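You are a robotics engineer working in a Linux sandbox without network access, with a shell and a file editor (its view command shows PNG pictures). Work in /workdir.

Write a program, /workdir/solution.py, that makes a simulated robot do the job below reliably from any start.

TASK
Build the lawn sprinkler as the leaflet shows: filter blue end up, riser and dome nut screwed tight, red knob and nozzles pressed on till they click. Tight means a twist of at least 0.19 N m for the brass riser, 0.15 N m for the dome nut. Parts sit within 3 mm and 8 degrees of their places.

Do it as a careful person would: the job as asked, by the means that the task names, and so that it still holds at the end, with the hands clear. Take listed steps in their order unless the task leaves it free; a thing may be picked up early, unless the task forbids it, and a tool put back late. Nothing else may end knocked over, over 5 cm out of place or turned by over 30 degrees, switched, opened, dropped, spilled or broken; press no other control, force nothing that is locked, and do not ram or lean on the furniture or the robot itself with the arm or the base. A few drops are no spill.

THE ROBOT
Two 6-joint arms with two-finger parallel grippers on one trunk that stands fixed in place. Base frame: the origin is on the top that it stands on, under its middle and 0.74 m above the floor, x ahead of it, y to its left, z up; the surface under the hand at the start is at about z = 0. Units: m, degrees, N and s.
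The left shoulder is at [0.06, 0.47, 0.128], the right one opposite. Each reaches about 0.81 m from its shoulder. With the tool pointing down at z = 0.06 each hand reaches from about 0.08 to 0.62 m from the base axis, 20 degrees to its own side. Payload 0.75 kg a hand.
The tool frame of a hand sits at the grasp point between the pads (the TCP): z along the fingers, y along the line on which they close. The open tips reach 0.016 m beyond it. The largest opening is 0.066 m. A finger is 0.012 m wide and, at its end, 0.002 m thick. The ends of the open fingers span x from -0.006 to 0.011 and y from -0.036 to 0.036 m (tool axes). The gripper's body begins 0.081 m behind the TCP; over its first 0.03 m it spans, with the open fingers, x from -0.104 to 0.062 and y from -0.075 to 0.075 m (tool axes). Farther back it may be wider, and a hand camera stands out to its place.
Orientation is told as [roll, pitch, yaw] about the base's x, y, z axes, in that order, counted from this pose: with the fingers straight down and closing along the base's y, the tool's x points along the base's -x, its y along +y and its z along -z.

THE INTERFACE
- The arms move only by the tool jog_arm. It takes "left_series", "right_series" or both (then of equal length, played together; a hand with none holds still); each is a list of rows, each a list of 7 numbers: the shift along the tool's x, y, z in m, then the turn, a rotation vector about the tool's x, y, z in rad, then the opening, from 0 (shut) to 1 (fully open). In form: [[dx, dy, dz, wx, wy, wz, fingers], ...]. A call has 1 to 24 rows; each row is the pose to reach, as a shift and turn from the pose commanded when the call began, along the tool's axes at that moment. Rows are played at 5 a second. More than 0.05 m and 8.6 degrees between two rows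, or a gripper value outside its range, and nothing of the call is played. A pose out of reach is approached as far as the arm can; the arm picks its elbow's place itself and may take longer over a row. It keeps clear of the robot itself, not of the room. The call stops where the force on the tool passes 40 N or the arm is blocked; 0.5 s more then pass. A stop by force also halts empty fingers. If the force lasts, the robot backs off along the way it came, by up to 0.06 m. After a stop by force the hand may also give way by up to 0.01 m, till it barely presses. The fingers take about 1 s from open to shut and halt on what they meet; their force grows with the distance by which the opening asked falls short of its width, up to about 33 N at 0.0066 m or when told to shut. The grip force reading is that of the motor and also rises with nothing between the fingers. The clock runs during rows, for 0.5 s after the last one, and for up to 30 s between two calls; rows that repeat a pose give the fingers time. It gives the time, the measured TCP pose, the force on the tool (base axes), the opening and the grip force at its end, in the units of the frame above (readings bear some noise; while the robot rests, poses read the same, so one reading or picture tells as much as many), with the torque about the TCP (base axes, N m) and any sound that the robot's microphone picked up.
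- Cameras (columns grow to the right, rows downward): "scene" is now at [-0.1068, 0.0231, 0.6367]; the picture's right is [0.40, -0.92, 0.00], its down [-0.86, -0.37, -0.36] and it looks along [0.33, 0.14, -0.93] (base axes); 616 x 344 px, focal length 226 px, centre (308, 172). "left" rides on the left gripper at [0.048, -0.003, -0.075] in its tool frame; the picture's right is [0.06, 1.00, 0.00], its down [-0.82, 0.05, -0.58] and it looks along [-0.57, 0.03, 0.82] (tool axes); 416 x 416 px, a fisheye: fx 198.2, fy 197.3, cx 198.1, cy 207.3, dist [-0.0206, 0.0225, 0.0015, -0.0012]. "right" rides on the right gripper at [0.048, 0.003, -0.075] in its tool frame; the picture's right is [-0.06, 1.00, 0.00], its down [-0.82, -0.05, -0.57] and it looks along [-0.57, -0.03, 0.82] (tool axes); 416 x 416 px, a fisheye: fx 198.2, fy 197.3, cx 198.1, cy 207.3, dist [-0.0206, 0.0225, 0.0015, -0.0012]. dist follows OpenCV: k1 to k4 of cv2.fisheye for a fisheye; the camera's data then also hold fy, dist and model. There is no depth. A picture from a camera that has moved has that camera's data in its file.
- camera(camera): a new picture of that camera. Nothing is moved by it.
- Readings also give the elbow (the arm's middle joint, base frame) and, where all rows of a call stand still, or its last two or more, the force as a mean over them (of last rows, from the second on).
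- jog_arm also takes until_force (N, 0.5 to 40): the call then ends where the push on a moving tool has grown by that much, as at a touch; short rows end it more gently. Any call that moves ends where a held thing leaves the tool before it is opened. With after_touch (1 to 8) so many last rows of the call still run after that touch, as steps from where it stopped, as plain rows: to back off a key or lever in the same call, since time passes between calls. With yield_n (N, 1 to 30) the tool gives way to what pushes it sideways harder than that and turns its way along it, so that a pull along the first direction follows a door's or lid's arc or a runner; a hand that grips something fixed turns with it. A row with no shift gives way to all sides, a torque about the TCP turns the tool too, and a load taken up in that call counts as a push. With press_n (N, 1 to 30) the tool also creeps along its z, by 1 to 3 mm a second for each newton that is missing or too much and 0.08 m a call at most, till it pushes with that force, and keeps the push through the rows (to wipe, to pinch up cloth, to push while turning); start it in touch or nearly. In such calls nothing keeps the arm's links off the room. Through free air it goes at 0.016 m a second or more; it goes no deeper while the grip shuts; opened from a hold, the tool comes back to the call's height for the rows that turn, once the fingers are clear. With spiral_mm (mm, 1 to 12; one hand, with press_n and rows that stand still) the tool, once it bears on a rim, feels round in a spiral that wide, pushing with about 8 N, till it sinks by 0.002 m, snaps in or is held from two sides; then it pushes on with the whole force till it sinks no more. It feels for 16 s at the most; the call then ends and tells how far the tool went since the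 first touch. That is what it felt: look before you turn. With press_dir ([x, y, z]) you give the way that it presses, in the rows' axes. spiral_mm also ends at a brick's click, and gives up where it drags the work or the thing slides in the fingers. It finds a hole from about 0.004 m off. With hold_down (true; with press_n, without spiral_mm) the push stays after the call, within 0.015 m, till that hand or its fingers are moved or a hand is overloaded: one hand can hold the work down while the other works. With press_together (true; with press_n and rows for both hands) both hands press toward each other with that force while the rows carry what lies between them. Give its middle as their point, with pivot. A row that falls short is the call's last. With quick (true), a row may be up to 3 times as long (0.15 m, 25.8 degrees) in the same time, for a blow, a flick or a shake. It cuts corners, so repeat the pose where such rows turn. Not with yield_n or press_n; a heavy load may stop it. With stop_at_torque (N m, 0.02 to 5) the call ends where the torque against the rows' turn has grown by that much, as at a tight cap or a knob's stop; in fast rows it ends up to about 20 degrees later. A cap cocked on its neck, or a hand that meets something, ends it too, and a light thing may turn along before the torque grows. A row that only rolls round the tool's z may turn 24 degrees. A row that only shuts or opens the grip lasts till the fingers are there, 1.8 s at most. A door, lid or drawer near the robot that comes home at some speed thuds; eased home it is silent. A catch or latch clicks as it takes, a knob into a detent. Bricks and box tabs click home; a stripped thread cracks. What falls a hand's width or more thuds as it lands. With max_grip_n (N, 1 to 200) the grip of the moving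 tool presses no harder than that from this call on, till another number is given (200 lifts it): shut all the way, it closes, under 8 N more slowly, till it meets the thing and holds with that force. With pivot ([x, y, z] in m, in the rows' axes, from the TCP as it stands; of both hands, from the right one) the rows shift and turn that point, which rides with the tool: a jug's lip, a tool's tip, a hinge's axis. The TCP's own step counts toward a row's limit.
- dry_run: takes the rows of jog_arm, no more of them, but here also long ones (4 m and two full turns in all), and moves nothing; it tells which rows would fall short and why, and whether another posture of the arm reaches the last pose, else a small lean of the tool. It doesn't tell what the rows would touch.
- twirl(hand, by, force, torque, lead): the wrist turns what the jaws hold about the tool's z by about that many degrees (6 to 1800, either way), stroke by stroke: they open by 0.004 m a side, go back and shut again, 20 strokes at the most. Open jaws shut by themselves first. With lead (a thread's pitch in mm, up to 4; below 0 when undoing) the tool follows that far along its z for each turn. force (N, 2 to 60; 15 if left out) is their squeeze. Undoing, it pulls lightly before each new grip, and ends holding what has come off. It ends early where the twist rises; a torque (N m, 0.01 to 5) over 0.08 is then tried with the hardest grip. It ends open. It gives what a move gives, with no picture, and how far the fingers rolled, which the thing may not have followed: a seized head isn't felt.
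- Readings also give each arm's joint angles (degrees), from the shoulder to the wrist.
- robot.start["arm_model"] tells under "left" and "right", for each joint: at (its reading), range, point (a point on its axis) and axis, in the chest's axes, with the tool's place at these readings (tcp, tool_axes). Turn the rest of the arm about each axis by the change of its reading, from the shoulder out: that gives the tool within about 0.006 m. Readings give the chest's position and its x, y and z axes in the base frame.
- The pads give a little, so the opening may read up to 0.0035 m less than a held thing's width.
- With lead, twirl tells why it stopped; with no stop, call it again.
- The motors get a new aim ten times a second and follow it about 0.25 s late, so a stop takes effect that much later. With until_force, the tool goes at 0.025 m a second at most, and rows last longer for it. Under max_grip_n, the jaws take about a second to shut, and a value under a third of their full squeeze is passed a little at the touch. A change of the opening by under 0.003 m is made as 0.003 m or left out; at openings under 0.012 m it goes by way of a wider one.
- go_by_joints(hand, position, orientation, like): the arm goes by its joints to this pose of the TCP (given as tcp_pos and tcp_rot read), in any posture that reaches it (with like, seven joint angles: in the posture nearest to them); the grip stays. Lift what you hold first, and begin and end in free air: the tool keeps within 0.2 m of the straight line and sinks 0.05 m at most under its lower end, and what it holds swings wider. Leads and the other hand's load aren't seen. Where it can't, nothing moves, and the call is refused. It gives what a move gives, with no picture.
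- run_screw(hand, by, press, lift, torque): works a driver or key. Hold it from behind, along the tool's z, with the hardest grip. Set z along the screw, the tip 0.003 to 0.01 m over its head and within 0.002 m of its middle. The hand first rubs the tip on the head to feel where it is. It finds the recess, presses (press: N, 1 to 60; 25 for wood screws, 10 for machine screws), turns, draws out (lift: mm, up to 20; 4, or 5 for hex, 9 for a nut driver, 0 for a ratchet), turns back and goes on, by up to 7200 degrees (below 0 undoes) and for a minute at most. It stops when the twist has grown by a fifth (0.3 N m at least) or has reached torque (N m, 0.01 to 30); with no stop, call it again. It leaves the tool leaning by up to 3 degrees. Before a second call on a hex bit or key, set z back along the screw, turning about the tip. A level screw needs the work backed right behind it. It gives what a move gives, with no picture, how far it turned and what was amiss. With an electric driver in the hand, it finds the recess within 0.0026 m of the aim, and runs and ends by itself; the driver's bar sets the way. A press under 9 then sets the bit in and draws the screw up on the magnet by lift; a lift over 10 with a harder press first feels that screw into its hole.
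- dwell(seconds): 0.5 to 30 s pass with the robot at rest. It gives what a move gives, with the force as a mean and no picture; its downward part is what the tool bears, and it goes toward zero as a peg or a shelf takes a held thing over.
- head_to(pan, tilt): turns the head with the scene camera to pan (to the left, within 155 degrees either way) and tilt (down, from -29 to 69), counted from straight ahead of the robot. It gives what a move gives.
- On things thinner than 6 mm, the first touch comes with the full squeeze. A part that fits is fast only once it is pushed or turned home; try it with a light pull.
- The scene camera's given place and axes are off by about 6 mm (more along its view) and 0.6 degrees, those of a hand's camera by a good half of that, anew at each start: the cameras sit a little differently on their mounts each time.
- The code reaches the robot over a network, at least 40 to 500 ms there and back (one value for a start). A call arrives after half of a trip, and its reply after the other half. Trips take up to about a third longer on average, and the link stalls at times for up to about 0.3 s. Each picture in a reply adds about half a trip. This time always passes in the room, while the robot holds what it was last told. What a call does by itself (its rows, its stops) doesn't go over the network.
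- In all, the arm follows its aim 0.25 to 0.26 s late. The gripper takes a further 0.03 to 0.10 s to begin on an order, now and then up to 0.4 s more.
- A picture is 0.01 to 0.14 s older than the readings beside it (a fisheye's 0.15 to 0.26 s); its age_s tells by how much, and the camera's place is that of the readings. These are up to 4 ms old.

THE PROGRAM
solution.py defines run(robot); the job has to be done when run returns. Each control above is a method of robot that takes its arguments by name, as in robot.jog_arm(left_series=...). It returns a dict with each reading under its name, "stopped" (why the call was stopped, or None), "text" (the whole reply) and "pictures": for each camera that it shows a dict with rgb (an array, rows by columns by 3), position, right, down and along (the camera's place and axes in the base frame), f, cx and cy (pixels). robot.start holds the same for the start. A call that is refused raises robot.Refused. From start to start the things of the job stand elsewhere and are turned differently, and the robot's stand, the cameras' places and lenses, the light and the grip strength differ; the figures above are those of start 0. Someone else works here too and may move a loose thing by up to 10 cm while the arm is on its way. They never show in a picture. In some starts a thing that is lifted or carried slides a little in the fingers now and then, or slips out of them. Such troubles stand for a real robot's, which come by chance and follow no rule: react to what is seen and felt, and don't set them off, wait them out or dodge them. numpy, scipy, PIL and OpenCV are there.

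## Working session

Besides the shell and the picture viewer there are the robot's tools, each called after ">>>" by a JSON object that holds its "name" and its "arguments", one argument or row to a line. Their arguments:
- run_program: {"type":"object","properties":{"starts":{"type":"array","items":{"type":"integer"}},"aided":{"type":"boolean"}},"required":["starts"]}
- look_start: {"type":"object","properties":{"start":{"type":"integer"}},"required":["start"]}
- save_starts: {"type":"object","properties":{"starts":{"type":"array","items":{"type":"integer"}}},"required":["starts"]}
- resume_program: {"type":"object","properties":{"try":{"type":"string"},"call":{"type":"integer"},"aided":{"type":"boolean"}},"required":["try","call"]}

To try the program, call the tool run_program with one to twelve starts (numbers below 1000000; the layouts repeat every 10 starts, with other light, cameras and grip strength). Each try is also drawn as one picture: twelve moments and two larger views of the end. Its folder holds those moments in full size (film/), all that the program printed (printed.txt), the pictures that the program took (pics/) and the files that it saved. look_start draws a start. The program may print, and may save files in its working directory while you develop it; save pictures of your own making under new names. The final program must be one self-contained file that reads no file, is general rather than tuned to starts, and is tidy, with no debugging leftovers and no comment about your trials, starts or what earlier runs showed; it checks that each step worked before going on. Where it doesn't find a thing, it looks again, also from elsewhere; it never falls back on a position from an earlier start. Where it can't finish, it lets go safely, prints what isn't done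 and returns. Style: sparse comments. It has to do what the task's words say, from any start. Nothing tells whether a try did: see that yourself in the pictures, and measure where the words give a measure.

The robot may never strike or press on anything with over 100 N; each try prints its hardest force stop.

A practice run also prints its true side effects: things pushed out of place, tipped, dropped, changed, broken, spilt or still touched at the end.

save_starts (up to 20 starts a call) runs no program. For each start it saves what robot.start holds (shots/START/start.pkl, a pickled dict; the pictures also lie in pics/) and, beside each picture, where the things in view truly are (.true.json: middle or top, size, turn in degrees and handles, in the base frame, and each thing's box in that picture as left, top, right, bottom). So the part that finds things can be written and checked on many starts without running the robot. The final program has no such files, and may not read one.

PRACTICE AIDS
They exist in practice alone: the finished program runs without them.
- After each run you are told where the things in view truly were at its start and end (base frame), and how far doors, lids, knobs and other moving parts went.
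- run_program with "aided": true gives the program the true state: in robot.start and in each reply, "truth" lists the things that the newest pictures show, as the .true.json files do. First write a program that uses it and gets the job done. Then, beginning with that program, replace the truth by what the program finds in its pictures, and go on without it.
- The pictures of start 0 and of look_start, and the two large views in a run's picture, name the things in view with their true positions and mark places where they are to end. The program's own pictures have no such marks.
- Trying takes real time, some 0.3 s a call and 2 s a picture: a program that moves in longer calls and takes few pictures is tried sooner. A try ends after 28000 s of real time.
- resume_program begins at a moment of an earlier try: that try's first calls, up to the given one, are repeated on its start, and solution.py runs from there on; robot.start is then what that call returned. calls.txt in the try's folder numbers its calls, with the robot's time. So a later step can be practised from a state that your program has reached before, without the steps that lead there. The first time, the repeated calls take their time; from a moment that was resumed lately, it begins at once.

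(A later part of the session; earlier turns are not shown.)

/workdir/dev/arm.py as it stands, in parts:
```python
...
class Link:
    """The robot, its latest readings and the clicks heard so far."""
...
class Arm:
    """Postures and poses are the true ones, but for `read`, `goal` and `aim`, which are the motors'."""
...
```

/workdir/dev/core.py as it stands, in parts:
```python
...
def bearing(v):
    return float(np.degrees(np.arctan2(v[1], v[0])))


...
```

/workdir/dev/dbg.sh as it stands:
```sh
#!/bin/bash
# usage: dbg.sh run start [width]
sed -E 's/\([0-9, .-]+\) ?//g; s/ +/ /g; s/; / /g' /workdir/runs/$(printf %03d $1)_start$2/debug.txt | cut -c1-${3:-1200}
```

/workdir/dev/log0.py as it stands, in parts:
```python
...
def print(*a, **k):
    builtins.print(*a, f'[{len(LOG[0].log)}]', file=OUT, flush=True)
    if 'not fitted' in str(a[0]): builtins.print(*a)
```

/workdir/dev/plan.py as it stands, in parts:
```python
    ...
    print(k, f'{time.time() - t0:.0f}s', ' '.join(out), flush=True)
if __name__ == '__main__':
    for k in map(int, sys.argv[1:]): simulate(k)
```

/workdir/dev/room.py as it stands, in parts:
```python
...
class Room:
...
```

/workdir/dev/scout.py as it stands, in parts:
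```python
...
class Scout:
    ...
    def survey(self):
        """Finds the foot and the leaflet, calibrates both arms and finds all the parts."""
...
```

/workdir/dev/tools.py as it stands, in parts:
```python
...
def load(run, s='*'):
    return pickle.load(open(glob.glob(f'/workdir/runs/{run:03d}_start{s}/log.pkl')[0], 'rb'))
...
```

```bash
cd /workdir/dev; cat > t1.py <<'E'
from tools import *
import sys
def tr(r,name):
    T=r.get('truth')
    if not T: return None
    T=T if isinstance(T,list) else T['things']
    return [(np.round(np.array(t['centre'])*1000,1),t['yaw'],t['tilt']) for t in T if name in t['name']]
for s,i0,n0 in ((29,798,32),(36,818,30)):
    L=load(41,s)
    print('==',s)
    for i in range(i0-n0,i0+4):
        n,kw,r=L[i]
        if n=='note':
            if kw['tag']=='creep': print(i,'   miss',kw['miss']*1000)
        elif n=='camera': print(i,n,kw, tr(r,'riser'))
        else:
            print(i,len(kw['left_series']),[k for k in kw][1:], r['stopped'], r['left_finger_gap'], r['left_joint angles'][-1], np.array(r['left_tcp_pos'])*1000, r['left_moment'], tr(r,'riser'))
E
export PYTHONPATH=$PYTHONPATH:.; python3 t1.py
```

```text
== 29
766    miss [ -0.24   0.43 -15.59]
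767 2 [] None 0.0315 78.6 [374.6  97.2  82.1] [0.03, 0.04, 0.01] [(array([375.,  98., 104.]), -120.0, 1)]
768    miss [ -0.04  -0.03 -13.09]
769 2 [] None 0.0315 78.6 [374.5  97.5  79.7] [-0.01, 0.06, 0.02] [(array([375.,  98., 101.]), -120.0, 1)]
770    miss [  0.07  -0.33 -10.69]
771 2 [] None 0.0315 78.6 [375.   97.2  76.9] [-0.04, 0.01, 0.01] [(array([376.,  98.,  98.]), -120.0, 1)]
772    miss [-0.46 -0.01 -7.89]
773 2 [] None 0.0315 78.6 [374.9  97.2  75.2] [0.19, 0.15, 0.0] [(array([376.,  97.,  96.]), -120.0, 0)]
774    miss [-0.37 -0.03 -6.2 ]
775 2 [] None 0.0315 78.6 [374.9  97.2  75.2] [0.19, 0.18, 0.0] [(array([376.,  97.,  96.]), -120.0, 0)]
776    miss [-0.37 -0.03 -6.2 ]
777 2 [] None 0.0315 78.6 [374.9  97.2  75.2] [0.35, 0.27, -0.02] [(array([376.,  97.,  96.]), -120.0, 0)]
778    miss [-0.37 -0.03 -6.2 ]
779 4 [] None 0.0315 78.6 [374.9  97.2  75.2] [0.38, 0.29, -0.03] [(array([376.,  97.,  96.]), -120.0, 0)]
780 4 [] None 0.0315 78.6 [374.9  97.2  75.1] [0.08, 0.04, 0.04] [(array([376.,  97.,  96.]), -120.0, 0)]
781 15 ['stop_at_torque'] None 0.0315 -38.5 [375.5  98.3  74.4] [1.05, 1.44, 0.05] [(array([376.,  97.,  96.]), 123.0, 0)]
782 15 ['stop_at_torque'] None 0.0315 -155.8 [375.9  97.4  73.4] [0.49, 1.53, 0.08] [(array([376.,  97.,  95.]), 5.0, 0)]
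783 4 [] None 0.0315 -155.9 [375.9  97.4  73.4] [0.6, 0.85, -0.01] [(array([376.,  97.,  95.]), 5.0, 0)]
784 2 [] None 0.0467 -155.9 [376.1  97.4  73.5] [-0.03, 0.02, -0.04] [(array([376.,  97.,  95.]), 5.0, 0)]
785 7 [] None 0.0467 -46.0 [375.1  96.8  72.4] [0.07, -0.02, -0.05] [(array([376.,  97.,  95.]), 5.0, 0)]
786 7 [] None 0.0467 64.9 [375.2  95.6  72.8] [0.07, 0.06, -0.08] [(array([376.,  97.,  95.]), 31.0, 0)]
787 7 [] None 0.0467 144.0 [373.3  95.   72.4] [0.17, 0.07, -0.04] [(array([376.,  97.,  95.]), 31.0, 0)]
788    miss [2.85 2.71 2.96]
789 2 [] None 0.0467 144.0 [377.2  99.7  76.3] [-0.06, 0.01, 0.03] [(array([376.,  97.,  95.]), 31.0, 0)]
790    miss [-0.96 -2.19 -0.95]
791 2 [] None 0.0467 144.0 [377.1  99.3  75.7] [0.03, 0.09, -0.03] [(array([376.,  97.,  95.]), 31.0, 0)]
792    miss [-0.86 -1.78 -0.36]
793 2 [] None 0.0467 144.1 [376.7  97.8  74.7] [-0.02, 0.02, -0.03] [(array([376.,  97.,  95.]), 31.0, 0)]
794    miss [-0.46 -0.28  0.65]
795 2 [] None 0.0467 144.1 [376.6  97.1  75.4] [-0.09, 0.02, -0.02] [(array([376.,  97.,  95.]), 31.0, 0)]
796    miss [-0.39  0.43 -0.04]
797 2 [] None 0.0365 144.1 [375.5  97.2  75.5] [-0.09, -0.12, 0.0] [(array([376.,  97.,  95.]), 31.0, 0)]
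798 2 [] None 0.0483 144.1 [375.6  97.3  75.5] [-0.07, 0.0, -0.03] [(array([376.,  97.,  95.]), 31.0, 0)]
799 9 [] None 0.0483 144.1 [375.1  97.4 120.1] [-0.03, -0.01, -0.02] [(array([376.,  97.,  95.]), 31.0, 0)]
800 15 [] None 0.0661 108.8 [350.3  86.6 135.4] [0.01, 0.0, 0.02] [(array([376.,  97.,  95.]), 31.0, 0)]
801 camera {'camera': 'left'} [(array([376.,  97.,  95.]), 31.0, 0)]
== 36
788 12 ['stop_at_torque'] None 0.0317 -156.5 [207.6 159.4  74.3] [0.51, -0.82, 0.04] [(array([207., 156.,  93.]), -7.0, 0)]
789 4 [] None 0.0317 -156.4 [207.6 159.4  74.3] [-0.3, -0.4, -0.05] [(array([207., 156.,  93.]), -7.0, 0)]
790 2 [] None 0.0465 -156.4 [207.5 159.5  74.4] [-0.13, -0.05, -0.01] [(array([207., 156.,  93.]), -7.0, 0)]
791 7 [] None 0.0465 -46.1 [207.9 158.6  74.3] [-0.06, 0.03, -0.03] [(array([207., 156.,  93.]), -7.0, 0)]
792 7 [] None 0.0465 64.2 [208.1 158.2  75.9] [-0.11, -0.07, -0.04] [(array([207., 156.,  93.]), 56.0, 0)]
793 7 [] None 0.0465 143.2 [208.2 157.4  75.5] [0.07, 0.0, -0.08] [(array([207., 156.,  93.]), 56.0, 0)]
794    miss [-1.94  2.1  -0.35]
795 2 [] None 0.0465 143.4 [207.2 159.7  73.7] [0.17, 0.01, -0.07] [(array([207., 156.,  93.]), 56.0, 0)]
796    miss [-0.92 -0.32  1.44]
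797 2 [] None 0.0465 143.4 [206.3 160.3  74.2] [0.01, -0.02, 0.0] [(array([207., 156.,  93.]), 56.0, 0)]
798    miss [-0.03 -1.02  0.97]
799 2 [] None 0.0465 143.5 [206.2 160.3  74.4] [-0.01, -0.02, -0.05] [(array([207., 156.,  93.]), 56.0, 0)]
800    miss [ 0.07 -1.04  0.8 ]
801 2 [] None 0.0465 143.5 [206.4 159.9  74.9] [-0.03, -0.04, -0.01] [(array([207., 156.,  93.]), 56.0, 0)]
802    miss [-0.14 -0.61  0.28]
803 2 [] None 0.0465 143.5 [206.5 159.7  75.1] [-0.02, -0.03, -0.05] [(array([207., 156.,  93.]), 56.0, 0)]
804 2 [] None 0.0317 143.5 [206.2 159.6  75.2] [-0.02, -0.08, -0.02] [(array([207., 156.,  93.]), 54.0, 0)]
805 4 [] None 0.0317 143.5 [206.2 159.6  75.1] [0.06, 0.0, 0.01] [(array([207., 156.,  93.]), 54.0, 0)]
806 13 ['stop_at_torque'] None 0.0317 41.2 [205.8 160.3  74.6] [0.31, -0.1, 0.09] [(array([207., 156.,  92.]), -49.0, 0)]
807 13 ['stop_at_torque'] None 0.0317 -60.8 [206.4 160.6  74.3] [0.2, 0.0, 0.06] [(array([207., 156.,  92.]), -152.0, 0)]
808 12 ['stop_at_torque'] None 0.0317 -155.6 [206.8 159.8  73.6] [0.31, -0.19, 0.08] [(array([207., 156.,  91.]), 114.0, 0)]
809 4 [] None 0.0317 -155.7 [206.8 159.8  73.6] [-0.08, -0.1, -0.03] [(array([207., 156.,  91.]), 113.0, 0)]
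810 2 [] None 0.0465 -155.5 [207.  158.6  73.9] [-0.06, 0.0, 0.02] [(array([207., 156.,  91.]), 113.0, 0)]
811 7 [] None 0.0465 -45.2 [207.3 158.3  74. ] [-0.03, -0.03, -0.05] [(array([207., 156.,  91.]), 113.0, 0)]
812 7 [] None 0.0465 65.2 [207.8 159.2  74.4] [0.04, 0.02, -0.03] [(array([207., 156.,  92.]), 143.0, 0)]
813 7 [] None 0.0465 144.1 [207.4 158.3  74.1] [0.05, 0.04, -0.06] [(array([207., 156.,  92.]), 143.0, 0)]
814    miss [-1.12  0.99 -0.03]
815 2 [] None 0.0465 144.1 [206.8 159.3  74. ] [0.0, -0.06, -0.04] [(array([207., 156.,  92.]), 143.0, 0)]
816    miss [-0.54 -0.03  0.07]
817 2 [] None 0.0364 144.3 [206.2 159.6  73.6] [0.11, 0.2, -0.07] [(array([207., 156.,  92.]), 143.0, 0)]
818 2 [] None 0.0484 144.3 [206.1 160.5  73.8] [-0.03, 0.01, 0.01] [(array([207., 156.,  92.]), 143.0, 0)]
819 9 [] None 0.0484 144.3 [206.2 160.1 117.9] [-0.05, -0.01, -0.02] [(array([207., 156.,  92.]), 143.0, 0)]
820 19 [] None 0.066 84.2 [196.5 195.6 136.9] [-0.21, -0.26, -0.16] [(array([206., 162.,  96.]), 144.0, 4)]
821 camera {'camera': 'left'} [(array([206., 162.,  96.]), 144.0, 4)]
```

```bash
cd /workdir/dev; ls -t *.py | head -8; cat $(ls -t *.py | grep -v t1.py | head -1); cat ed.py; ./dbg.sh 41 22 300
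```

```text
t1.py
job.py
plan.py
main.py
scout.py
room.py
mc2.py
sight.py


# ---------------------------------------------------------------- the job

# Heights are in mm in the frame of a part's base: of its `seat`, of the `mouth` that it has to find and of where it has
# surely `entered`. What lies within `span` of the mouth shows where that is.
# A screwed part draws itself down by `travel`, and is turned till the twist reads `torque`.
Step = namedtuple('Step', 'kind base seat mouth entered span finish travel torque', defaults=(0, 0))
STEPS = [Step(KNOB, FOOT, STEM + 36 * Z, 44, 40, 12, 'press'),
         Step(FILTER, FOOT, 22 * Z, 45.5, 38, 14, 'lay'),
         Step(RISER, FOOT, 34 * Z, 45.5, 42.5, 18, 'screw', 5.3, 0.36),
         Step(BUSH, RISER, 60 * Z, 113, 98, 25, 'lay'),
         Step(ROTOR, RISER, 68 * Z, 113, 98, 25, 'lay'),
         Step(BUSH, ROTOR, 28 * Z, 45, 35, 30, 'lay'),
         Step(NUT, RISER, 105.5 * Z, 113, 117, 12, 'screw', 7, 0.29)] + [
    Step(NOZZLE, ROTOR, barb + 23.8 * Z, 31.6, None, 16, 'slip_on') for barb in BARBS]
FOOT_RIM = np.array([85 * heading(a) for a in range(0, 360, 15)] + [(x, y, 0) for x in (100, 127) for y in (-12, 12)]) * MM
LEAD = 1.35 * MM
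TRIALS = np.array([(0, 0, 0), (0, 0, 0), (0, 1, 0), (0, -1, 0), (1.2, 0, 0), (-1.2, 0, 0)]) * MM


class Job:
    def __init__(self, link, room, scout):
        self.link, self.room, self.scout = link, room, scout
        self.hands, self.foot = Handler(link, room, scout), room.things[0]
        self.dragged = np.zeros(3)

    def base(self, step):
        return next(t for t in self.room.things if t.kind is step.base)

    def built(self):
        return [t for t in self.room.things if t is self.foot or t.fitted]

    def seat(self, step):
        return frame(apply(self.base(step).pose, step.seat * MM))

    def approach(self, step, T):
        """Tool poses: at the seat, over it, and a little aside, where the camera sees past the held part."""
        over = shifted(T, (step.mouth - step.seat[2] + (20 if step.kind is RISER else 10)) * MM * Z)
        return T, over, shifted(over, 0.002 * Z - unit(T[..., :3, 0] * [1, 1, 0]) * (step.kind.final.width / 2 + 0.011))

    def better_place(self):
        """A place near its first one where the foot should stand for the screwed parts to be within reach."""
        home = self.foot.pose[:3, 3] - self.dragged
        places = np.array([home + self.dragged] + [home + r * heading(a) for r in (0.015, 0.03, 0.04) for a in range(0, 360, 20)])
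        rim = places[:, None] + apply(frame(R=self.foot.pose[:3, :3]), FOOT_RIM)
        cost = 10 * np.linalg.norm(places - home, axis=1)
        cost[1:] += np.where(self.room.distance(rim[1:], self.built()).min(1) > 0.008, 0.4, np.inf)
        near = places[:, None, None] + 0.005 * heading(np.arange(0, 360, 90)).T[:, None]
        for step, height in ((STEPS[2], 34), (STEPS[6], 138)):
            hold = step.kind.final
            poses = self.approach(step, frame(near + height * MM * Z) @ hold.tool(0.0, HEADINGS))
            prices = np.min([self.hands.price(arm, self.foot, hold, poses).min(2) for arm in self.room.arms], 0)
            cost += np.minimum(prices, 6).mean(1)
        return places[cost.argmin()] if cost.argmin() else None

    def assembly(self, view):
        """The picture, and the solids of the foot and of what it carries, in the foot's frame."""
        things, solids = self.built(), []
        for thing in things:
            for solid in map(copy, thing.kind.solids):
                solid.T = inv(self.foot.pose) @ thing.pose @ solid.T
                solids.append(solid)
        return self.scout.singling_out(things, view), solids

    def sight_rotor(self, view):
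        """Notes how far the rotor has spun."""
        rotor = self.base(STEPS[-1])
        things = [rotor] + [t for t in self.room.things if t.base is rotor and t.kind is NOZZLE and t.fitted]
        view = self.scout.singling_out(things, view)

        def merit(T):
            return sum(showing(view, t.kind.solids[t is rotor:], T @ t.pose, t.kind.colours[0]) for t in things)

        spins = [rotor.pose @ frame(R=turn(Z, a)) @ inv(rotor.pose) for a in sorted(range(-180, 180, 4), key=abs)]
        merits = np.array([merit(T) for T in spins])
        pose = spins[np.argmax(merits > merits.max() - 0.1)] @ rotor.pose
        found = fit([view], ROTOR.solids, pose, (1, 1, 0.7, 0.3, 0.3, 5))
        self.link.robot.note(tag='foot', kind='rotor', quality=found.quality, count=found.count, pose=found.pose, was=rotor.pose)
        self.room.move(rotor, frame(rotor.pose[:3, 3], turn(Z, bearing(found.pose[:3, 0]))))

    def sight_seat(self, step, view):
        """Brings the sprinkler's pose up to date, and returns that of a seat as a close picture shows it."""
        found = fit([self.scout.singling_out([self.foot], view)], FOOT.solids, self.foot.pose, (6, 6, 0.7, 0.3, 0.3, 10), reaches=(12, 8, 5, 3, 2))
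        self.link.robot.note(tag='foot', quality=found.quality, count=found.count, pose=found.pose, was=self.foot.pose)
        if found.quality < 0.5:
            raise Trouble('the foot is not where it was')
        self.room.move(self.foot, place_of([*found.pose[:2, 3], bearing(found.pose[:3, 0])]))
        if self.base(STEPS[-1]).fitted:
            self.sight_rotor(view)
        view, solids = self.assembly(view)
        mouth = apply(inv(self.foot.pose) @ self.base(step).pose, np.r_[step.seat[:2], step.mouth] * MM)
        pose = fit([view], solids, self.foot.pose, (2, 2, 0.7, 0.5, 0.5, 2), reaches=(3, 2, 2)).pose
        found = fit([view], solids, pose, (1.5, 1.5, 0.5, 0.1, 0.1, 0.1), pivot=mouth, reaches=(4, 3, 2, 2), span=step.span * MM)
        self.link.robot.note(tag='mark', quality=found.quality, count=found.count, pose=found.pose @ frame(mouth), was=self.foot.pose @ frame(mouth), kind=step.kind.name, whole=pose @ frame(mouth))
        pose = found.pose if found.quality > 0.5 and found.count > 12 else pose
        return frame(apply(pose, mouth) - (step.mouth - step.seat[2]) * MM * Z)

    def fittings(self, step, thing):
        return self.hands.grips(thing, self.seat(step), step.kind.final, partial(self.approach, step), 4)

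    def present(self, step, thing):
        """Holds a part beside its seat. Returns the arm and the tool's axes for fitting it."""
        fittings = self.fittings(step, thing)
        if not fittings:
            raise Trouble(f'no hand can fit the {step.kind.name}')
        grip = self.hands.fetch(thing, fittings)
        arm, axes = grip.arm, grip_axes(grip.azimuth, grip.pitch)
        self.room.go(arm, arm.chain.ik(self.approach(step, carrying(arm, self.seat(step), axes))[2]), 0.015)
        return arm, axes

    def lower(self, step, arm, axes, trial):
        """Sights the seat and brings the part down on it, off by `trial` outward and sideways. Returns the seat's place."""
        view = arm.look()
        self.hands.measure_load(arm, view)
        if angle(axes @ arm.grasp[:3, 2], Z) > ASKEW:
            raise Trouble(f'the {step.kind.name} sits askew in the fingers')
        seat, tip = self.sight_seat(step, view), arm.grasp[:3, 3]
        outward = self.base(step).pose[:3, :3] @ turn(Z, bearing(step.seat))
        seat = shifted(seat, outward @ (trial - 2.6 * MM * X * (step.kind is NOZZLE)))
        T = frame(seat[:3, 3] - axes @ tip, axes) if step.finish == 'screw' else carrying(arm, seat, axes)
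        gate = shifted(self.approach(step, T)[1], -0.007 * Z)
        for _ in range(3):
            arm.glide(shifted(gate, 0.013 * Z), 0.008)
            arm.close_in(gate, tip, patience=0.008)
            if np.linalg.norm((arm.end - seat[:3, 3])[:2]) < 0.7 * MM:
                break
        debug('gate', ((arm.end - seat[:3, 3]) / MM).round(1)[:2])
        self.hands.check_grip(arm)
        left = arm.close_in(T, tip)
        debug('left', ((arm.end - seat[:3, 3]) / MM).round(1))
        if step.finish == 'screw' and left < 1.5 * MM:
            raise Trouble(f'the {step.kind.name} met no thread')
        return seat[:3, 3]

    def lay(self, step, arm, seat):
        """Feels for the hole if the part is caught on the rim. Like each step's `finish`, tells whether it went on."""
        def height():
            return (arm.end - seat)[2] / MM + step.seat[2]

        if height() > min(step.entered, step.mouth - 3):
            arm.feel(8)
            debug('felt', ((arm.end - seat) / MM).round(1))
        arm.push(0)
        self.hands.check_grip(arm)
        return height() < step.entered

    def drive_home(self, arm, going):
        """Pushes harder and harder till the part clicks, as long as `going` holds for the force."""
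        for force in (9, 13, 17, 21, 25, 30):
            if not self.link.clicks:
                arm.push(force)
                debug(force, round(arm.end[2] / MM, 1), self.link.clicks)
                if not going(force):
                    break
        arm.push(0)
        return self.link.clicks > 0

    def press(self, step, arm, seat):
        return self.lay(step, arm, seat) and self.drive_home(arm, lambda force: True)

    def slip_on(self, step, arm, seat):
        """Slides a nozzle outward over its barb till it catches, and presses it on.

        The rotor rocks and spins freely, so a barb that is met squarely is knocked aside."""
        def outward():
            return (arm.end - self.foot.pose[:3, 3]) * [1, 1, 0]

        def gone():
            return np.array([np.linalg.norm(outward()), -arm.end[2]]) / MM - start

        def going(force):
            out, down = gone()
            return abs(out - trail[-1]) < 2.5 and (force - 7) / 5 < down < 12

        start = 0
        arm.push(5)
        start, trail = gone(), [0, 0]
        for _ in range(22):
            arm.nudge((unit(outward()) - np.clip(-0.6 * gone()[1], 0.1, 0.6) * Z) * MM)
            trail.append(gone()[0])
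            debug(f'{gone()[0]:.1f},{gone()[1]:.1f}')
            if trail[-1] > 7.5:
                break
            if trail[-1] > 1.8 and trail[-1] - trail[-3] < 0.35:
                if self.drive_home(arm, going) or gone()[1] > 3:
                    break
                arm.push(5)
                trail += [0, 0]
        return self.link.clicks > 0

    def sweep(self, arm):
        """How far the hand is free to roll back and on."""
        rolls = np.arange(-330, 331, 5.0)
        Q = arm.q + rolls[:, None] * arm.chain.sense * np.eye(6)[5]
        barred = rolls[(np.abs(Q[:, 5]) > 158) | (self.room.clearance(arm, Q, arm.gap + SPARE, arm.load) < 0.002)]
        return min(0, barred[barred < 0].max(initial=-330) + 5), max(0, barred[barred > 0].min(initial=330) - 5)

    def screw(self, step, arm, seat):
        if not self.lay(step, arm, seat):
            return False
        hold, arm.load.base = step.kind.final, self.base(step)
        end = np.r_[arm.end[:2], seat[2] + step.travel * MM]
        for stroke in range(24):
            force, start = 4 if stroke % 8 > 1 else 8, arm.read[5]
            arm.push(force)
            try:
                arm.roll(self.sweep(arm)[1], 8, stop_at_torque=0.12)
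            except Halt:
                if self.tighten(step, arm):
                    return True
            self.hands.check_grip(arm)
            end[2] = max(seat[2], end[2] - LEAD * abs(arm.read[5] - start) / 360)
            debug('r', int(abs(arm.read[5] - start)), round((arm.end - seat)[2] / MM, 1))
            arm.push(0)
            arm.grip(hold.width + SPARE)
            arm.roll(-60 * (-self.sweep(arm)[0] // 60), 16, 2)
            arm.centre(end + hold.height * Z, hold.pinch, (1, 1, 1))
            arm.grip(0)
            arm.grasp = inv(hold.tool(0.0, hold.azimuths[0]))
            self.hands.check_grip(arm)
        raise Trouble(f'the {step.kind.name} does not get tight')

    def tighten(self, step, arm):
        """Turns on by a few degrees at a time, holding the foot down. Tells whether the part is tight.

        It is also once the fingers keep slipping at a twist well over the one asked for."""
        arm.push(15)
        twists = [0.0] * 8
        while len(twists) < 33 and self.sweep(arm)[1] >= 5:
            arm.roll(np.clip(12 * (step.torque - arm.torque), 1, 4), 4, 3)
            debug(f'{arm.read[5]:.0f}:{arm.torque:.2f}')
            twists.append(arm.torque)
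            if arm.torque > step.torque or min(twists[-8:]) > 0.75 * step.torque:
                arm.push(0)
                return True
        return False

    def inspect(self, step, thing):
        """Looks from the side how far over its seat a part sits; infinite if it is not there."""
        view = self.scout.peer(apply(self.seat(step), step.kind.middle), steepness=0.6)
        seat = frame(self.sight_seat(step, view)[:3, 3], turn(Z, bearing(thing.pose[:3, 0])))
        view, best, rise = self.scout.singling_out([thing], view), 0.25, np.inf
        for height in np.arange(0, step.mouth - step.seat[2] + 4, 4) * MM:
            found = fit([view], step.kind.solids, shifted(seat, height * Z), (0.7, 0.7, 3, 1, 1, 10), reaches=(4, 3, 2, 2))
            merit = found.quality * showing(view, step.kind.solids, found.pose, step.kind.colours[0])
            self.link.robot.note(tag='mark', quality=found.quality, count=found.count, pose=found.pose, was=seat, kind='confirm ' + step.kind.name, shown=merit)
            if merit > best:
                best, rise = merit + 0.1, (found.pose - seat)[2, 3]
                thing.pose = frame(self.seat(step)[:3, 3] + rise * Z, turn(Z, bearing(found.pose[:3, 0])))
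        thing.base = self.base(step) if rise < np.inf else None
        debug('rise', round(rise / MM, 1), round(best - 0.1, 2))
        return rise

    def put_on(self, step, thing):
        """Works a part home, and returns the arm that still holds it."""
        finish = getattr(self, step.finish)
        if thing.part_of(self.foot):
            grip = self.hands.easiest(thing, step.kind.final)
            self.hands.take(thing, grip)
            self.link.clicks = 0
            if finish(step, grip.arm, np.r_[thing.pose[:2, 3], self.seat(step)[2, 3]]):
                return grip.arm
            thing.base = None
        else:
            arm, axes = self.present(step, thing)
            for trial in TRIALS:
                self.link.clicks = 0
                if finish(step, arm, self.lower(step, arm, axes, trial)):
                    thing.base = self.base(step)
                    return arm
                for T in self.approach(step, carrying(arm, self.seat(step), axes))[1:]:
                    arm.glide(T, 0.008)
        raise Trouble(f'the {step.kind.name} does not go on')

    def fit_part(self, step, thing):
        if step.kind is NOZZLE and not thing.base:
            self.spin_rotor(step, thing)
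        arm = self.put_on(step, thing)
        thing.pose = arm.pose @ arm.grasp
        self.hands.withdraw(arm)
        show(arm, step.kind.name.split()[-1], 'foot')
        if step.finish in ('lay', 'screw') and self.inspect(step, thing) > 3.5 * MM:
            raise Trouble(f'the {step.kind.name} is not home')
        thing.pose, thing.fitted = frame(self.seat(step)[:3, 3], turn(Z, bearing(thing.pose[:3, 0]))), True

    def recover(self, thing, step):
        """Frees the hands and finds out afresh where the sprinkler and a part are."""
        for arm in self.room.arms:
            self.hands.withdraw(arm)
        self.scout.locate(self.foot)
        for arm in self.room.arms:
            if arm.load:
                self.hands.put_away(arm)
        near = step and np.linalg.norm(thing.middle[:2] - self.seat(step)[:2, 3]) < 0.025
        if thing is not self.foot and not (near and self.inspect(step, thing) < np.inf):
            self.scout.locate(thing)

    def persist(self, action, thing, step=None, attempts=4):
        """Tries an action till it works, and tells whether it did."""
        for attempt in range(attempts):
            self.hands.doubt = 0.4 * max(0, attempt - 1)
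            try:
                if attempt:
                    self.recover(thing, step)
                action()
                return True
            except (Trouble, ValueError) as trouble:
                print(trouble)
        return False

    def place_foot(self):
        for _ in range(3):
            place = self.better_place()
            if place is None:
                return
            debug('drag', (place - self.foot.pose[:3, 3])[:2] / MM, self.dragged[:2] / MM)
            grip = self.hands.easiest(self.foot, FOOT.final)
            self.hands.take(self.foot, grip)
            way = place - self.foot.pose[:3, 3]
            self.dragged = self.dragged + way
            grip.arm.glide(shifted(grip.arm.pose, way), 0.005)
            grip.arm.centre(place, grip.arm.grasp[:3, 3])
            grip.arm.push(0)
            self.hands.withdraw(grip.arm)
            self.scout.locate(self.foot)

    def bring_out(self, thing):
        """Moves a part that would be hemmed in or out of reach by the time that its turn comes."""
        self.hands.draw_near(thing)
        with self.room.as_if_built():
            hemmed = self.hands.effort(thing)
        if hemmed < self.hands.effort(thing) + 1.5:
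            return
        grip = self.hands.easiest(thing)
        self.hands.pick(thing, grip)
        with self.room.as_if_built():
            self.hands.put_away(grip.arm)

    def spin_rotor(self, step, nozzle):
        """Turns the rotor by its hub as long as a barb is hard to get at."""
        rotor, spins = self.base(step), np.arange(-180, 180, 30)
        for _ in range(4):
            pose, costs = rotor.pose, 4.0 * (spins != 0) + np.abs(spins) / 90
            for k, spin in enumerate(spins):
                self.room.move(rotor, pose @ frame(R=turn(Z, -spin)))
                costs[k] += min([grip.cost for grip in self.fittings(step, nozzle).values()] + [99])
            self.room.move(rotor, pose)
            debug('spin', np.round(costs).astype(int))
            if not spins[costs.argmin()]:
                return
            grip = self.hands.easiest(rotor, HUB)
            self.hands.take(rotor, grip)
            spin = np.clip(spins[costs.argmin()], *self.sweep(grip.arm))
            grip.arm.roll(spin, 5, 3)
            self.room.move(rotor, rotor.pose @ frame(R=turn(Z, -spin)))
            self.hands.withdraw(grip.arm)
            self.sight_seat(step, grip.arm.look())

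    def prepare(self):
        self.persist(self.place_foot, self.foot)
        for thing in self.room.things:
            if thing.kind in (NUT, NOZZLE):
                self.persist(partial(self.bring_out, thing), thing)

    def do(self, step):
        if step.base is FOOT:
            self.persist(self.place_foot, self.foot)
        loose = [t for t in self.room.things if t.kind.proper is step.kind and not t.fitted]
        thing = min(loose, key=self.hands.effort)
        if not self.persist(partial(self.fit_part, step, thing), thing, step, 8):
            raise Lost(f'the {step.kind.name} could not be fitted')
        print(f'the {step.kind.name} is in place')

    def leave(self):
        """Sets down what is still held and takes the hands away."""
        for arm in self.room.arms:
            with suppress(Trouble):
                self.hands.withdraw(arm)
                if arm.load:
                    self.hands.put_away(arm)
            with suppress(Trouble):
                self.room.park(arm)
def sub(f, a, b, n=1):
    s = open(f).read(); assert a in s, (f, a); open(f, 'w').write(s.replace(a, b, n))
def between(f, a, b, new):
    """replaces from the start of a up to the start of b"""
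    s = open(f).read(); i = s.index(a); j = s.index(b, i + 1) if b else len(s); open(f, 'w').write(s[:i] + new + s[j:])
left [ 0.01 0.57 -0.71 -2.25 3. -5.81] 1.03 [279.77 10.62] 43.9 right [-0.01 0.1 0.12 1.72 -0.7 -0.04] 0.85 [278.36 10.89] 43.7 the board was not found [444]
left [ 0. 0.36 -0.67 -2.22 3.03 -5.86] 1.17 [279.58 10.36] 44.0 right [-0. -0.01 0.19 1.73 -0.68 -0.04] 0.78 [277.88 10.6 ] 43.6 the board was not found [873]
left [ 0. 0.4 -0.61 -2.23 3.05 -5.94] 1.13 [279.39 10.89] 43.9 right [-0. -0.13 0.3 1.71 -0.72 -0.06] 0.7 [277.96 10.41] 43.8 the board was not found [1303]
not fitted: red knob, filter, riser, bush, rotor, bush, dome nut, nozzle, nozzle, nozzle [1303]
```

```bash
cd /workdir/dev; cat room.py; cat gauge.py
```

```text
# ---------------------------------------------------------------- keeping clear

# Balls (x, y, z, radius) that fill a finger, the hand, the upper arm and the forearm.
FINGER = np.array([(-0.5, 1.5, 12.5, 3), (5.5, 1.5, 12.5, 3), (-2.5, 4, 4, 4), (7, 4, 4, 4), (-6, 8, -8, 6),
                   (8, 8, -8, 6), (-10, 13, -25, 11), (11, 13, -25, 11), (-15, 17, -48, 17), (15, 17, -48, 17),
                   (-12, 14, -70, 16), (12, 14, -70, 16)]) * MM
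HAND = np.array([(x, y, -95, 20) for x in (-14, 14) for y in (-58, -29, 0, 29, 58)]
                + [(48, 0, -81, 18), (-50, 0, -112, 25), (-82, 0, -108, 30), (0, 0, -128, 39), (0, 0, -165, 36),
                   (0, 0, -200, 39)]) * MM
UPPER = np.array([(0, 0, 80, 30), (0, 0, 130, 24), (0, 0, 170, 24), (0, 0, 210, 24), (5, 0, 250, 28),
                  (20, 0, 295, 38), (60, 0, 300, 38)]) * MM
FORE = np.array([(0, 0, z, r + 3) for z, r in ((45, 32), (90, 22), (130, 22), (170, 26), (210, 30), (255, 32))]) * MM
# Upright cylinders (x, y, radius, top): the mast's foot and the arms' bases.
BASES = np.array([(0, 0, 0.055, 0.05)] + [(x, y, r, top) for y in (-0.47, 0.47) for x, r, top in (
    (0.06, 0.113, 0.085), (0.06, 0.06, 0.17), (-0.06, 0.09, 0.055))])


class Thing:
    def __init__(self, kind, pose, base=None):
        self.kind, self.pose, self.base = kind, pose, base
        self.handled = self.fitted = False

    @property
    def middle(self):
        return apply(self.pose, self.kind.middle)

    @property
    def upright(self):
        return bool(self.pose[2, 2] > 0.9)

    def part_of(self, other):
        return self is other or (self.base is not None and self.base.part_of(other))

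    def posts(self):
        """Upright cylinders that cover it."""
        bulk, c = self.kind.bulk, abs(self.pose[2, 2])
        p, s = apply(self.pose, bulk[:, :3]), np.sqrt(max(0.0, 1 - c * c))
        return np.column_stack([p[:, :2], np.hypot(bulk[:, 3], bulk[:, 4] * s), p[:, 2] + bulk[:, 4] * c + bulk[:, 3] * s])


def body(arm, Q, gap, loaded=True):
    """Centres of the arm's balls for each posture, and their radii; the upper arm's come last."""
    jaw = FINGER + [0, gap / 2, 0, 0]
    hand = [jaw, jaw * [1, -1, 1, 1], HAND]
    if loaded and arm.load:
        bulk = arm.load.kind.bulk
        hand.append(np.column_stack([apply(arm.grasp, bulk[:, :3]), np.hypot(bulk[:, 3], bulk[:, 4])]))
    points, R = arm.chain.links(np.atleast_2d(Q))
    groups = [(np.vstack(hand) + [0, 0, TOOL, 0], 5), (FORE, 2), (UPPER, 1)]
    return (np.concatenate([points[j][:, None] + b[:, :3] @ np.swapaxes(R[j], 1, 2) for b, j in groups], 1),
            np.concatenate([b[:, 3] for b, _ in groups]))


def corner(a, b):
    return np.hypot(np.maximum(a, 0), np.maximum(b, 0)) + np.minimum(np.maximum(a, b), 0)


def from_posts(P, posts):
    across = np.hypot(P[..., :1] - posts[:, 0], P[..., 1:2] - posts[:, 1]) - posts[:, 2]
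    return corner(across, P[..., 2:] - posts[:, 3]).min(-1)


def from_balls(P, centres, radii):
    return (np.linalg.norm(P[..., None, :] - centres, axis=-1) - radii).min(-1)


class Room:
    def __init__(self, arms):
        self.arms, self.things, self.leaflet, self.posts = arms, [], None, BASES
        self.random = np.random.default_rng(0)

    def move(self, thing, pose):
        """Notes a new pose of a thing and of all that it carries."""
        for other in self.things:
            if other.base is thing:
                self.move(other, pose @ inv(thing.pose) @ other.pose)
        thing.pose = pose

    @contextmanager
    def as_if_built(self):
        """Counts the space that the finished sprinkler will fill as taken."""
        x, y = self.things[0].pose[:2, 3]
        self.posts = np.vstack([BASES, (x, y, 0.076, 0.155), (x, y, 0.016, 0.165)])
        try:
            yield
        finally:
            self.posts = BASES

    def ground(self, P):
        """Height of the table, or of the foot's cone, under points."""
        r = np.linalg.norm(P[..., :2] - self.things[0].pose[:2, 3], axis=-1)
        return np.interp(r, [0.021, 0.085, 0.0851], [0.024, 0.0062, 0])

    def slope(self, thing, pose):
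        """The turn of the ground under a loose thing."""
        out = (apply(pose, thing.kind.middle) - self.things[0].pose[:3, 3]) * [1, 1, 0]
        on_cone = thing.handled and not thing.base and np.linalg.norm(out) < 0.085
        return turn(np.cross(Z, out), 15.5 * on_cone)

    def distance(self, P, without=()):
        """From points to the nearest thing on the table, the leaflet or the robot's stand."""
        d = np.minimum.reduce([from_posts(P, self.posts), np.hypot(P[..., 0] + 0.28 * P[..., 2], P[..., 1]) - 0.03,
                               self.from_leaflet(P), np.maximum(0.76 - np.abs(P[..., 1]), P[..., 2] - 0.25)])
        for thing in self.things:
            if thing not in without and all(thing is not arm.load for arm in self.arms):
                posts = thing.posts()
                low, high = (posts[:, :2] - posts[:, 2:3]).min(0), (posts[:, :2] + posts[:, 2:3]).max(0)
                near = np.all((P > np.r_[low - 0.09, -1]) & (P < np.r_[high, posts[:, 3].max()] + 0.09), -1)
                d[near] = np.minimum(d[near], from_posts(P[near], posts))
        return d

    def from_leaflet(self, P):
        if self.leaflet is None:
            return np.ones(P.shape[:-1])
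        p = apply(inv(self.leaflet), P)
        faces = [(p[..., ::2] - a) @ unit([b[1] - a[1], a[0] - b[0]]) for a, b in zip(EASEL, EASEL[1:])]
        return corner(np.maximum.reduce(faces + [p[..., 2] - EASEL[1, 1]]), np.abs(p[..., 1]) - EASEL_HALF) - 0.0025

    def clearance(self, arm, Q, gap=None, handling=None):
        """The least room that is left around the arm in each posture.

        With `handling`, that thing is no obstacle, nor is the other arm, which will make way."""
        P, r = body(arm, Q, max(arm.opening * JAW, arm.gap) if gap is None else gap, not handling)
        n = len(UPPER)
        above = P[..., 2] - self.ground(P)
        d = np.minimum(self.distance(P, [handling]), above + 0.003 + 5 * np.minimum(above - r, 0))
        d[:, -n:] = self.from_leaflet(P[:, -n:])
        if not handling:
            other = self.arms[arm is self.arms[0]]
            centres, radii = body(other, other.q, JAW)
            d = np.minimum(d, from_balls(P, centres[0], radii + 0.02))
        hand = slice(0, -n - len(FORE))
        d[:, hand] = np.minimum(d[:, hand], from_balls(P[:, hand], P[:, None, -n:], r[-n:] + 0.005))
        return (d - r).min(1)

    def route(self, arm, goal, margin=0.025):
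        """A clear path to a posture, as low and as short as may be."""
        if leeway(goal) < -2.5:
            raise Trouble(f'the {arm.hand} arm cannot reach')
        start = arm.q
        ends = self.clearance(arm, [start, goal])

        def raised(q, t):
            return q + t * np.r_[0, min(q[1], -15) - q[1], 65 - q[2], 0, 0, 0]

        def tried(corners, margin):
            path = np.vstack([np.linspace(a, b, int(np.abs(b - a).max() / 2.5) + 2)
                              for a, b in zip(corners, corners[1:])])
            tips = arm.chain.fk(path)[:, :3, 3]
            needed = np.minimum.reduce([np.full(len(path), margin)] + [
                room - 0.003 + 0.15 * np.linalg.norm(tips - tip, axis=1) for room, tip in zip(ends, tips[[0, -1]])])
            for part in (slice(2, None, 5), slice(None)):
                if len(path[part]) and (self.clearance(arm, path[part]) < needed[part]).any():
                    return None
            return path

        plans = [[start, goal]] + [[start, raised(start, t), raised(goal, t), goal] for t in (0.08, 0.16, 0.3, 0.5, 0.75, 1)]
        for k in range(400):
            noise = self.random.normal(size=(2, 6)) * [1, 1, 1, 2, 2, 3] * (2 + k / 15)
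            plans.append([start] + [np.clip(raised(q, self.random.uniform()) + e, *LIMITS.T)
                                    for q, e in zip((start, goal), noise)] + [goal])
        for corners in plans:
            path = tried(corners, margin)
            if path is not None:
                return path
        raise Trouble(f'no clear way for the {arm.hand} arm')

    def go(self, arm, goal, margin=0.025):
        arm.follow(self.route(arm, goal, margin))

    def viewpoints(self, arm, point, span, lean, floor, offset=-0.15):
        """Clear postures in which the hand's camera sees a point, with the hand at least `floor` up."""
        n, rng = 3000, self.random
        R = (Rot.from_rotvec(heading(rng.uniform(0, 360, n)).T * rng.uniform(0, lean, (n, 1))).as_matrix()
             @ about('z', rng.uniform(0, 360, n)) @ DOWN)
        ahead = unit(rng.normal([offset, 0, 1], [0.06, 0.08, 0], (n, 3))) * rng.uniform(*span, (n, 1))
        Q = arm.chain.ik(frame(point - (R @ (arm.mount[:3, 3] + ahead)[..., None])[..., 0], R))
        Q = Q[(leeway(Q) > 4) & (np.abs(Q[:, 3]) < 80)][:250]
        if not len(Q):
            return Q
        return Q[(self.clearance(arm, Q, JAW) > 0.4 * floor) & (body(arm, Q, JAW)[0][..., 2].min(1) > floor)]

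    def hand_over(self, arm):
        """Gets the other arm out of this one's way."""
        self.park(self.arms[arm is self.arms[0]])

    def park(self, arm):
        """Lifts an arm out of the other's way and out of the scene camera's view."""
        postures = np.array([[waist, -25, 75, 0, 100, 0] for waist in (-25, -45, 0)], float)
        goal = postures[np.argmax(np.minimum(self.clearance(arm, postures), 0.05))]
        if np.abs(arm.q - goal).max() > 8:
            self.go(arm, goal)


# ---------------------------------------------------------------- calibration

class Gauge:
    """Learns an arm's joint offsets, its camera's mount and its base's place from pictures of the foot."""

    PRIOR = np.r_[1, 1, 1, 3.5, 2, 2, [0.006] * 3, [0.007] * 3, 0.004, 0.004, 0.001, 0.1, 0.1, 30]
    FLOOR = np.diag(np.repeat([0.2 * MM, 0.0015], 3) ** 2)

    def __init__(self, arm, foot):
        self.arm, self.foot, self.nominal = arm, foot, arm.mount
        self.x, self.covariance = np.zeros(18), np.diag(self.PRIOR ** 2)
        self.origin, self.feet, self.tips = foot.pose, [], []

    def model(self, x):
        return (Chain(self.arm.stated.shoulder + x[12:15], self.arm.stated.sense), self.nominal @ twist(x[6:12]),
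                self.origin @ place_of(x[15:]))

    def predict(self, x, readings):
        chain, mount, foot = self.model(x)
        return inv(chain.fk(readings + x[:6]) @ mount) @ foot

    def sighting(self, view, found):
        covariance = np.linalg.inv(found.information + np.eye(6)) + self.FLOOR
        return inv(view.pose) @ found.pose, np.linalg.cholesky(np.linalg.inv(covariance)).T

    def add(self, view):
        arm, axes = self.arm, view.pose[:3, :3]
        bare = copy(view)
        bare.clutter = []
        found = fit([bare], fingers(arm.gap), arm.pose, (6, 6, 6, 1, 1, 1), axes,
                    reaches=(5, 3, 2) if self.tips else (24, 14, 8, 4, 2, 2))
        if found.quality > 0.5:
            self.tips.append(self.sighting(view, found))
        found = sight_foot(view, self.foot.pose, axes)
        if found:
            moved = np.linalg.norm(found.pose[:2, 3] - self.foot.pose[:2, 3]) > (0.015 if len(self.feet) > 2 else 0.05)
            if moved or not self.feet:
                self.feet, self.x[15:] = [], 0
                self.origin = place_of([*found.pose[:2, 3], bearing(found.pose[:3, 0])])
            self.feet.append((arm.read, *self.sighting(view, found)))
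        self.solve()

    def residuals(self, u):
        x, out = u * self.PRIOR, [u]
        if self.feet:
            readings, seen, weight = map(np.array, zip(*self.feet))
            out.append((weight @ difference(self.predict(x, readings), seen)[..., None]).ravel())
        if self.tips:
            seen, weight = map(np.array, zip(*self.tips))
            out.append((weight @ difference(inv(self.model(x)[1]), seen)[..., None]).ravel())
        return np.concatenate(out)

    def solve(self):
        while True:
            solution = least_squares(self.residuals, self.x / self.PRIOR, loss='soft_l1', f_scale=2.0)
            misfits = np.linalg.norm(solution.fun[18:].reshape(-1, 6), axis=1)
            if misfits.max(initial=0) < 10:
                break
            worst = misfits.argmax()
            self.feet.pop(worst) if worst < len(self.feet) else self.tips.pop(worst - len(self.feet))
        self.x, self.misfit = solution.x * self.PRIOR, np.sqrt(np.mean(solution.fun ** 2))
        self.covariance = np.linalg.inv(solution.jac.T @ solution.jac) * np.outer(self.PRIOR, self.PRIOR)
        self.arm.chain, self.arm.mount, self.foot.pose = self.model(self.x)
        self.arm.offset = self.x[:6]

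    def run(self, room):
        """Takes pictures of the foot till the arm is known. Returns where this arm sees the foot."""
        for k in range(30):
            if len(self.feet) >= 10 and len(self.tips) >= 4:
                return self.foot.pose
            self.arm.opening = (1, 0.6)[k % 2]
            with suppress(Trouble):
                room.go(self.arm, self.next_view(room))
                self.add(self.arm.look())
        raise Trouble(f'the {self.arm.hand} camera did not see the foot well enough')

    def next_view(self, room):
        """The clear posture whose picture will tell the most."""
        arm = self.arm
        Q = room.viewpoints(arm, self.foot.middle, (0.17, 0.34), 1.0, 0.125 if len(self.feet) < 2 else 0.075, -0.2)
        if not len(Q):
            raise Trouble(f'the {arm.hand} hand has no view of the foot')
        readings, steps = Q - arm.offset, self.PRIOR * 1e-4
        seen = self.predict(self.x, readings)
        J = np.stack([difference(self.predict(self.x + d, readings), seen) for d in np.diag(steps)], -1) / steps
        J /= (np.linalg.norm(seen[:, :3, 3], axis=1)[:, None] * np.repeat([0.002, 0.015], 3))[..., None]
        gain = np.linalg.slogdet(np.eye(6) + J @ self.covariance @ np.swapaxes(J, 1, 2))[1]
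        return Q[np.argmax(gain - np.abs(Q - arm.q).max(1) / 300)]


def reconcile(arms, feet):
    """Turns each arm about its waist till both see the foot in one place, and returns that place."""
    def turned(swings):
        return [frame(a.chain.shoulder) @ frame(R=about('z', s)) @ frame(-a.chain.shoulder) @ foot
                for a, s, foot in zip(arms, swings, feet)]

    def residuals(swings):
        return np.r_[swings, difference(*turned(swings))[[0, 1, 5]] / [0.002, 0.002, 0.012]]

    solution = least_squares(residuals, np.zeros(2))
    if np.linalg.norm(solution.fun) > 6:
        return feet[-1]
    feet = turned(solution.x)
    middle = (feet[0][:3, 3] + feet[1][:3, 3]) / 2
    for arm, swing, foot in zip(arms, solution.x, feet):
        arm.offset = arm.offset + np.eye(6)[0] * swing * arm.chain.sense
        arm.chain = Chain(arm.chain.shoulder + middle - foot[:3, 3], arm.chain.sense)
    return frame(middle, feet[0][:3, :3])


def sight_foot(view, near, axes):
    """The foot's free pose in one picture, from a rough guess."""
    for _, pose in scan([view], FOOT, near[:3, 3], 0.16, count=2):
        for guess in (frame(pose[:3, 3], near[:3, :3]), pose):
            found = fit([view], FOOT.solids, guess, (25, 25, 25, 6, 6, 8), axes, reaches=(12, 8, 5, 3, 2, 2))
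            if found.quality > 0.6 and min(showing(view, FOOT.solids, found.pose, c) for c in (GREEN, ORANGE)) > 0.55:
                return found
    return None
```

```bash
cd /workdir/dev; cat > replay.py <<'E'
"""Replays a log's replies into the current code, up to a log index; leaves link, room, scout in G."""
from tools import *
import tools
class Done(BaseException): pass
class Replay:
    Refused = KeyError
    def __init__(s, L, stop): s.L, s.i, s.stop, s.start = L, 0, stop, L[0][2]
    def note(s, **k): pass
    def __getattr__(s, n):
        def g(**kw):
            s.i += 1
            while s.L[s.i][0] == 'note': s.i += 1
            if s.i > s.stop: raise Done
            assert s.L[s.i][0] == n, (s.i, n, s.L[s.i][0])
            return s.L[s.i][2]
        return g
tools.debug = lambda *a: None
def surveyed_until(L, stop):
    link = Link(Replay(L, stop)); room = Room([Arm(link, h) for h in ('left', 'right')]); scout = Scout(link, room)
    try: scout.survey()
    except Done: pass
    return link, room, scout
def freeze(L, room):
    return dict(leaflet=room.leaflet, arms=[dict(shoulder=a.chain.shoulder, offset=a.offset, mount=a.mount) for a in room.arms], name='x', tag='state',
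        things=[dict(vars(t), kind=t.kind.name, base=None if t.base is None else room.things.index(t.base)) for t in room.things])
if __name__ == '__main__':
    import sys
    L = load(int(sys.argv[1]), sys.argv[2]); link, room, scout = surveyed_until(L, int(sys.argv[3]))
    pickle.dump(freeze(L, room), open('/tmp/frozen.pkl', 'wb')); print([t.kind.name for t in room.things])
E
export PYTHONPATH=$PYTHONPATH:.; time python3 replay.py 41 22 211
cat > t1.py <<'E'
from tools import *
L=load(41,22)
for i in range(205,245):
    n,kw,r=L[i]
    if n=='camera': print(i,kw)
    if n=='note' and kw['tag']=='spot': print('   ',kw['kind'],round(kw['score'],2),round(kw['quality'],2),kw['count'],kw['pose'][:2,3]*1000,round(bearing(kw['pose'][:3,0])))
T=L[0][2]['truth']; T=T if isinstance(T,list) else T['things']
print([(t['name'],t['centre'],t['yaw']) for t in T if 'bush' in t['name'] or 'board' in t['name']])
E
python3 t1.py
```

```text
['foot', 'rotor', 'riser', 'red knob', 'dome nut', 'nozzle', 'nozzle', 'nozzle']
206 {'camera': 'right'}
    filter 0.85 0.97 32 [ 679.6  -205.08] 0
    filter 0.83 0.58 23 [ 670.28 -203.47] 1
    filter 0.78 0.97 32 [ 679.5 -205.1] 0
    filter 0.73 0.68 30 [ 724.02 -191.19] -161
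212 {'camera': 'right'}
    filter 0.81 0.98 64 [ 680.95 -204.93] 0
    filter 0.49 0.38 67 [ 682.44 -173.85] -53
    filter 0.41 0.24 52 [ 684.94 -214.74] 73
217 {'camera': 'right'}
    board 0.57 0.4 350 [ 624.3  -123.19] 96
    board 0.52 0.28 330 [620.8  -84.17] 95
    board 0.57 0.4 350 [ 624.3  -123.19] 96
    board 0.52 0.28 330 [620.8  -84.17] 95
225 {'camera': 'right'}
    board 0.22 0.13 211 [-135.32 -336.52] -110
    board 0.21 0.19 215 [-152.83 -331.56] -124
    board 0.3 0.25 206 [-165.54 -357.24] 140
    board 0.27 0.17 171 [-248.02 -273.73] -49
232 {'camera': 'right'}
    board 0.49 0.17 330 [618.66 -88.23] 89
    board 0.45 0.28 332 [619.86 -74.23] -88
    board 0.61 0.35 338 [ 620.92 -119.54] 97
    board 0.52 0.35 343 [ 619.42 -107.91] -84
240 {'camera': 'right'}
244 {'camera': 'scene'}
[('nylon bush', [0.628, -0.181, 0.018], 96.0), ('nylon bush', [0.623, -0.132, 0.018], 96.0), ('parts board', [0.622, -0.13, 0.01], 96.0)]
real	0m51.173s
user	0m47.868s
sys	0m3.114s
```

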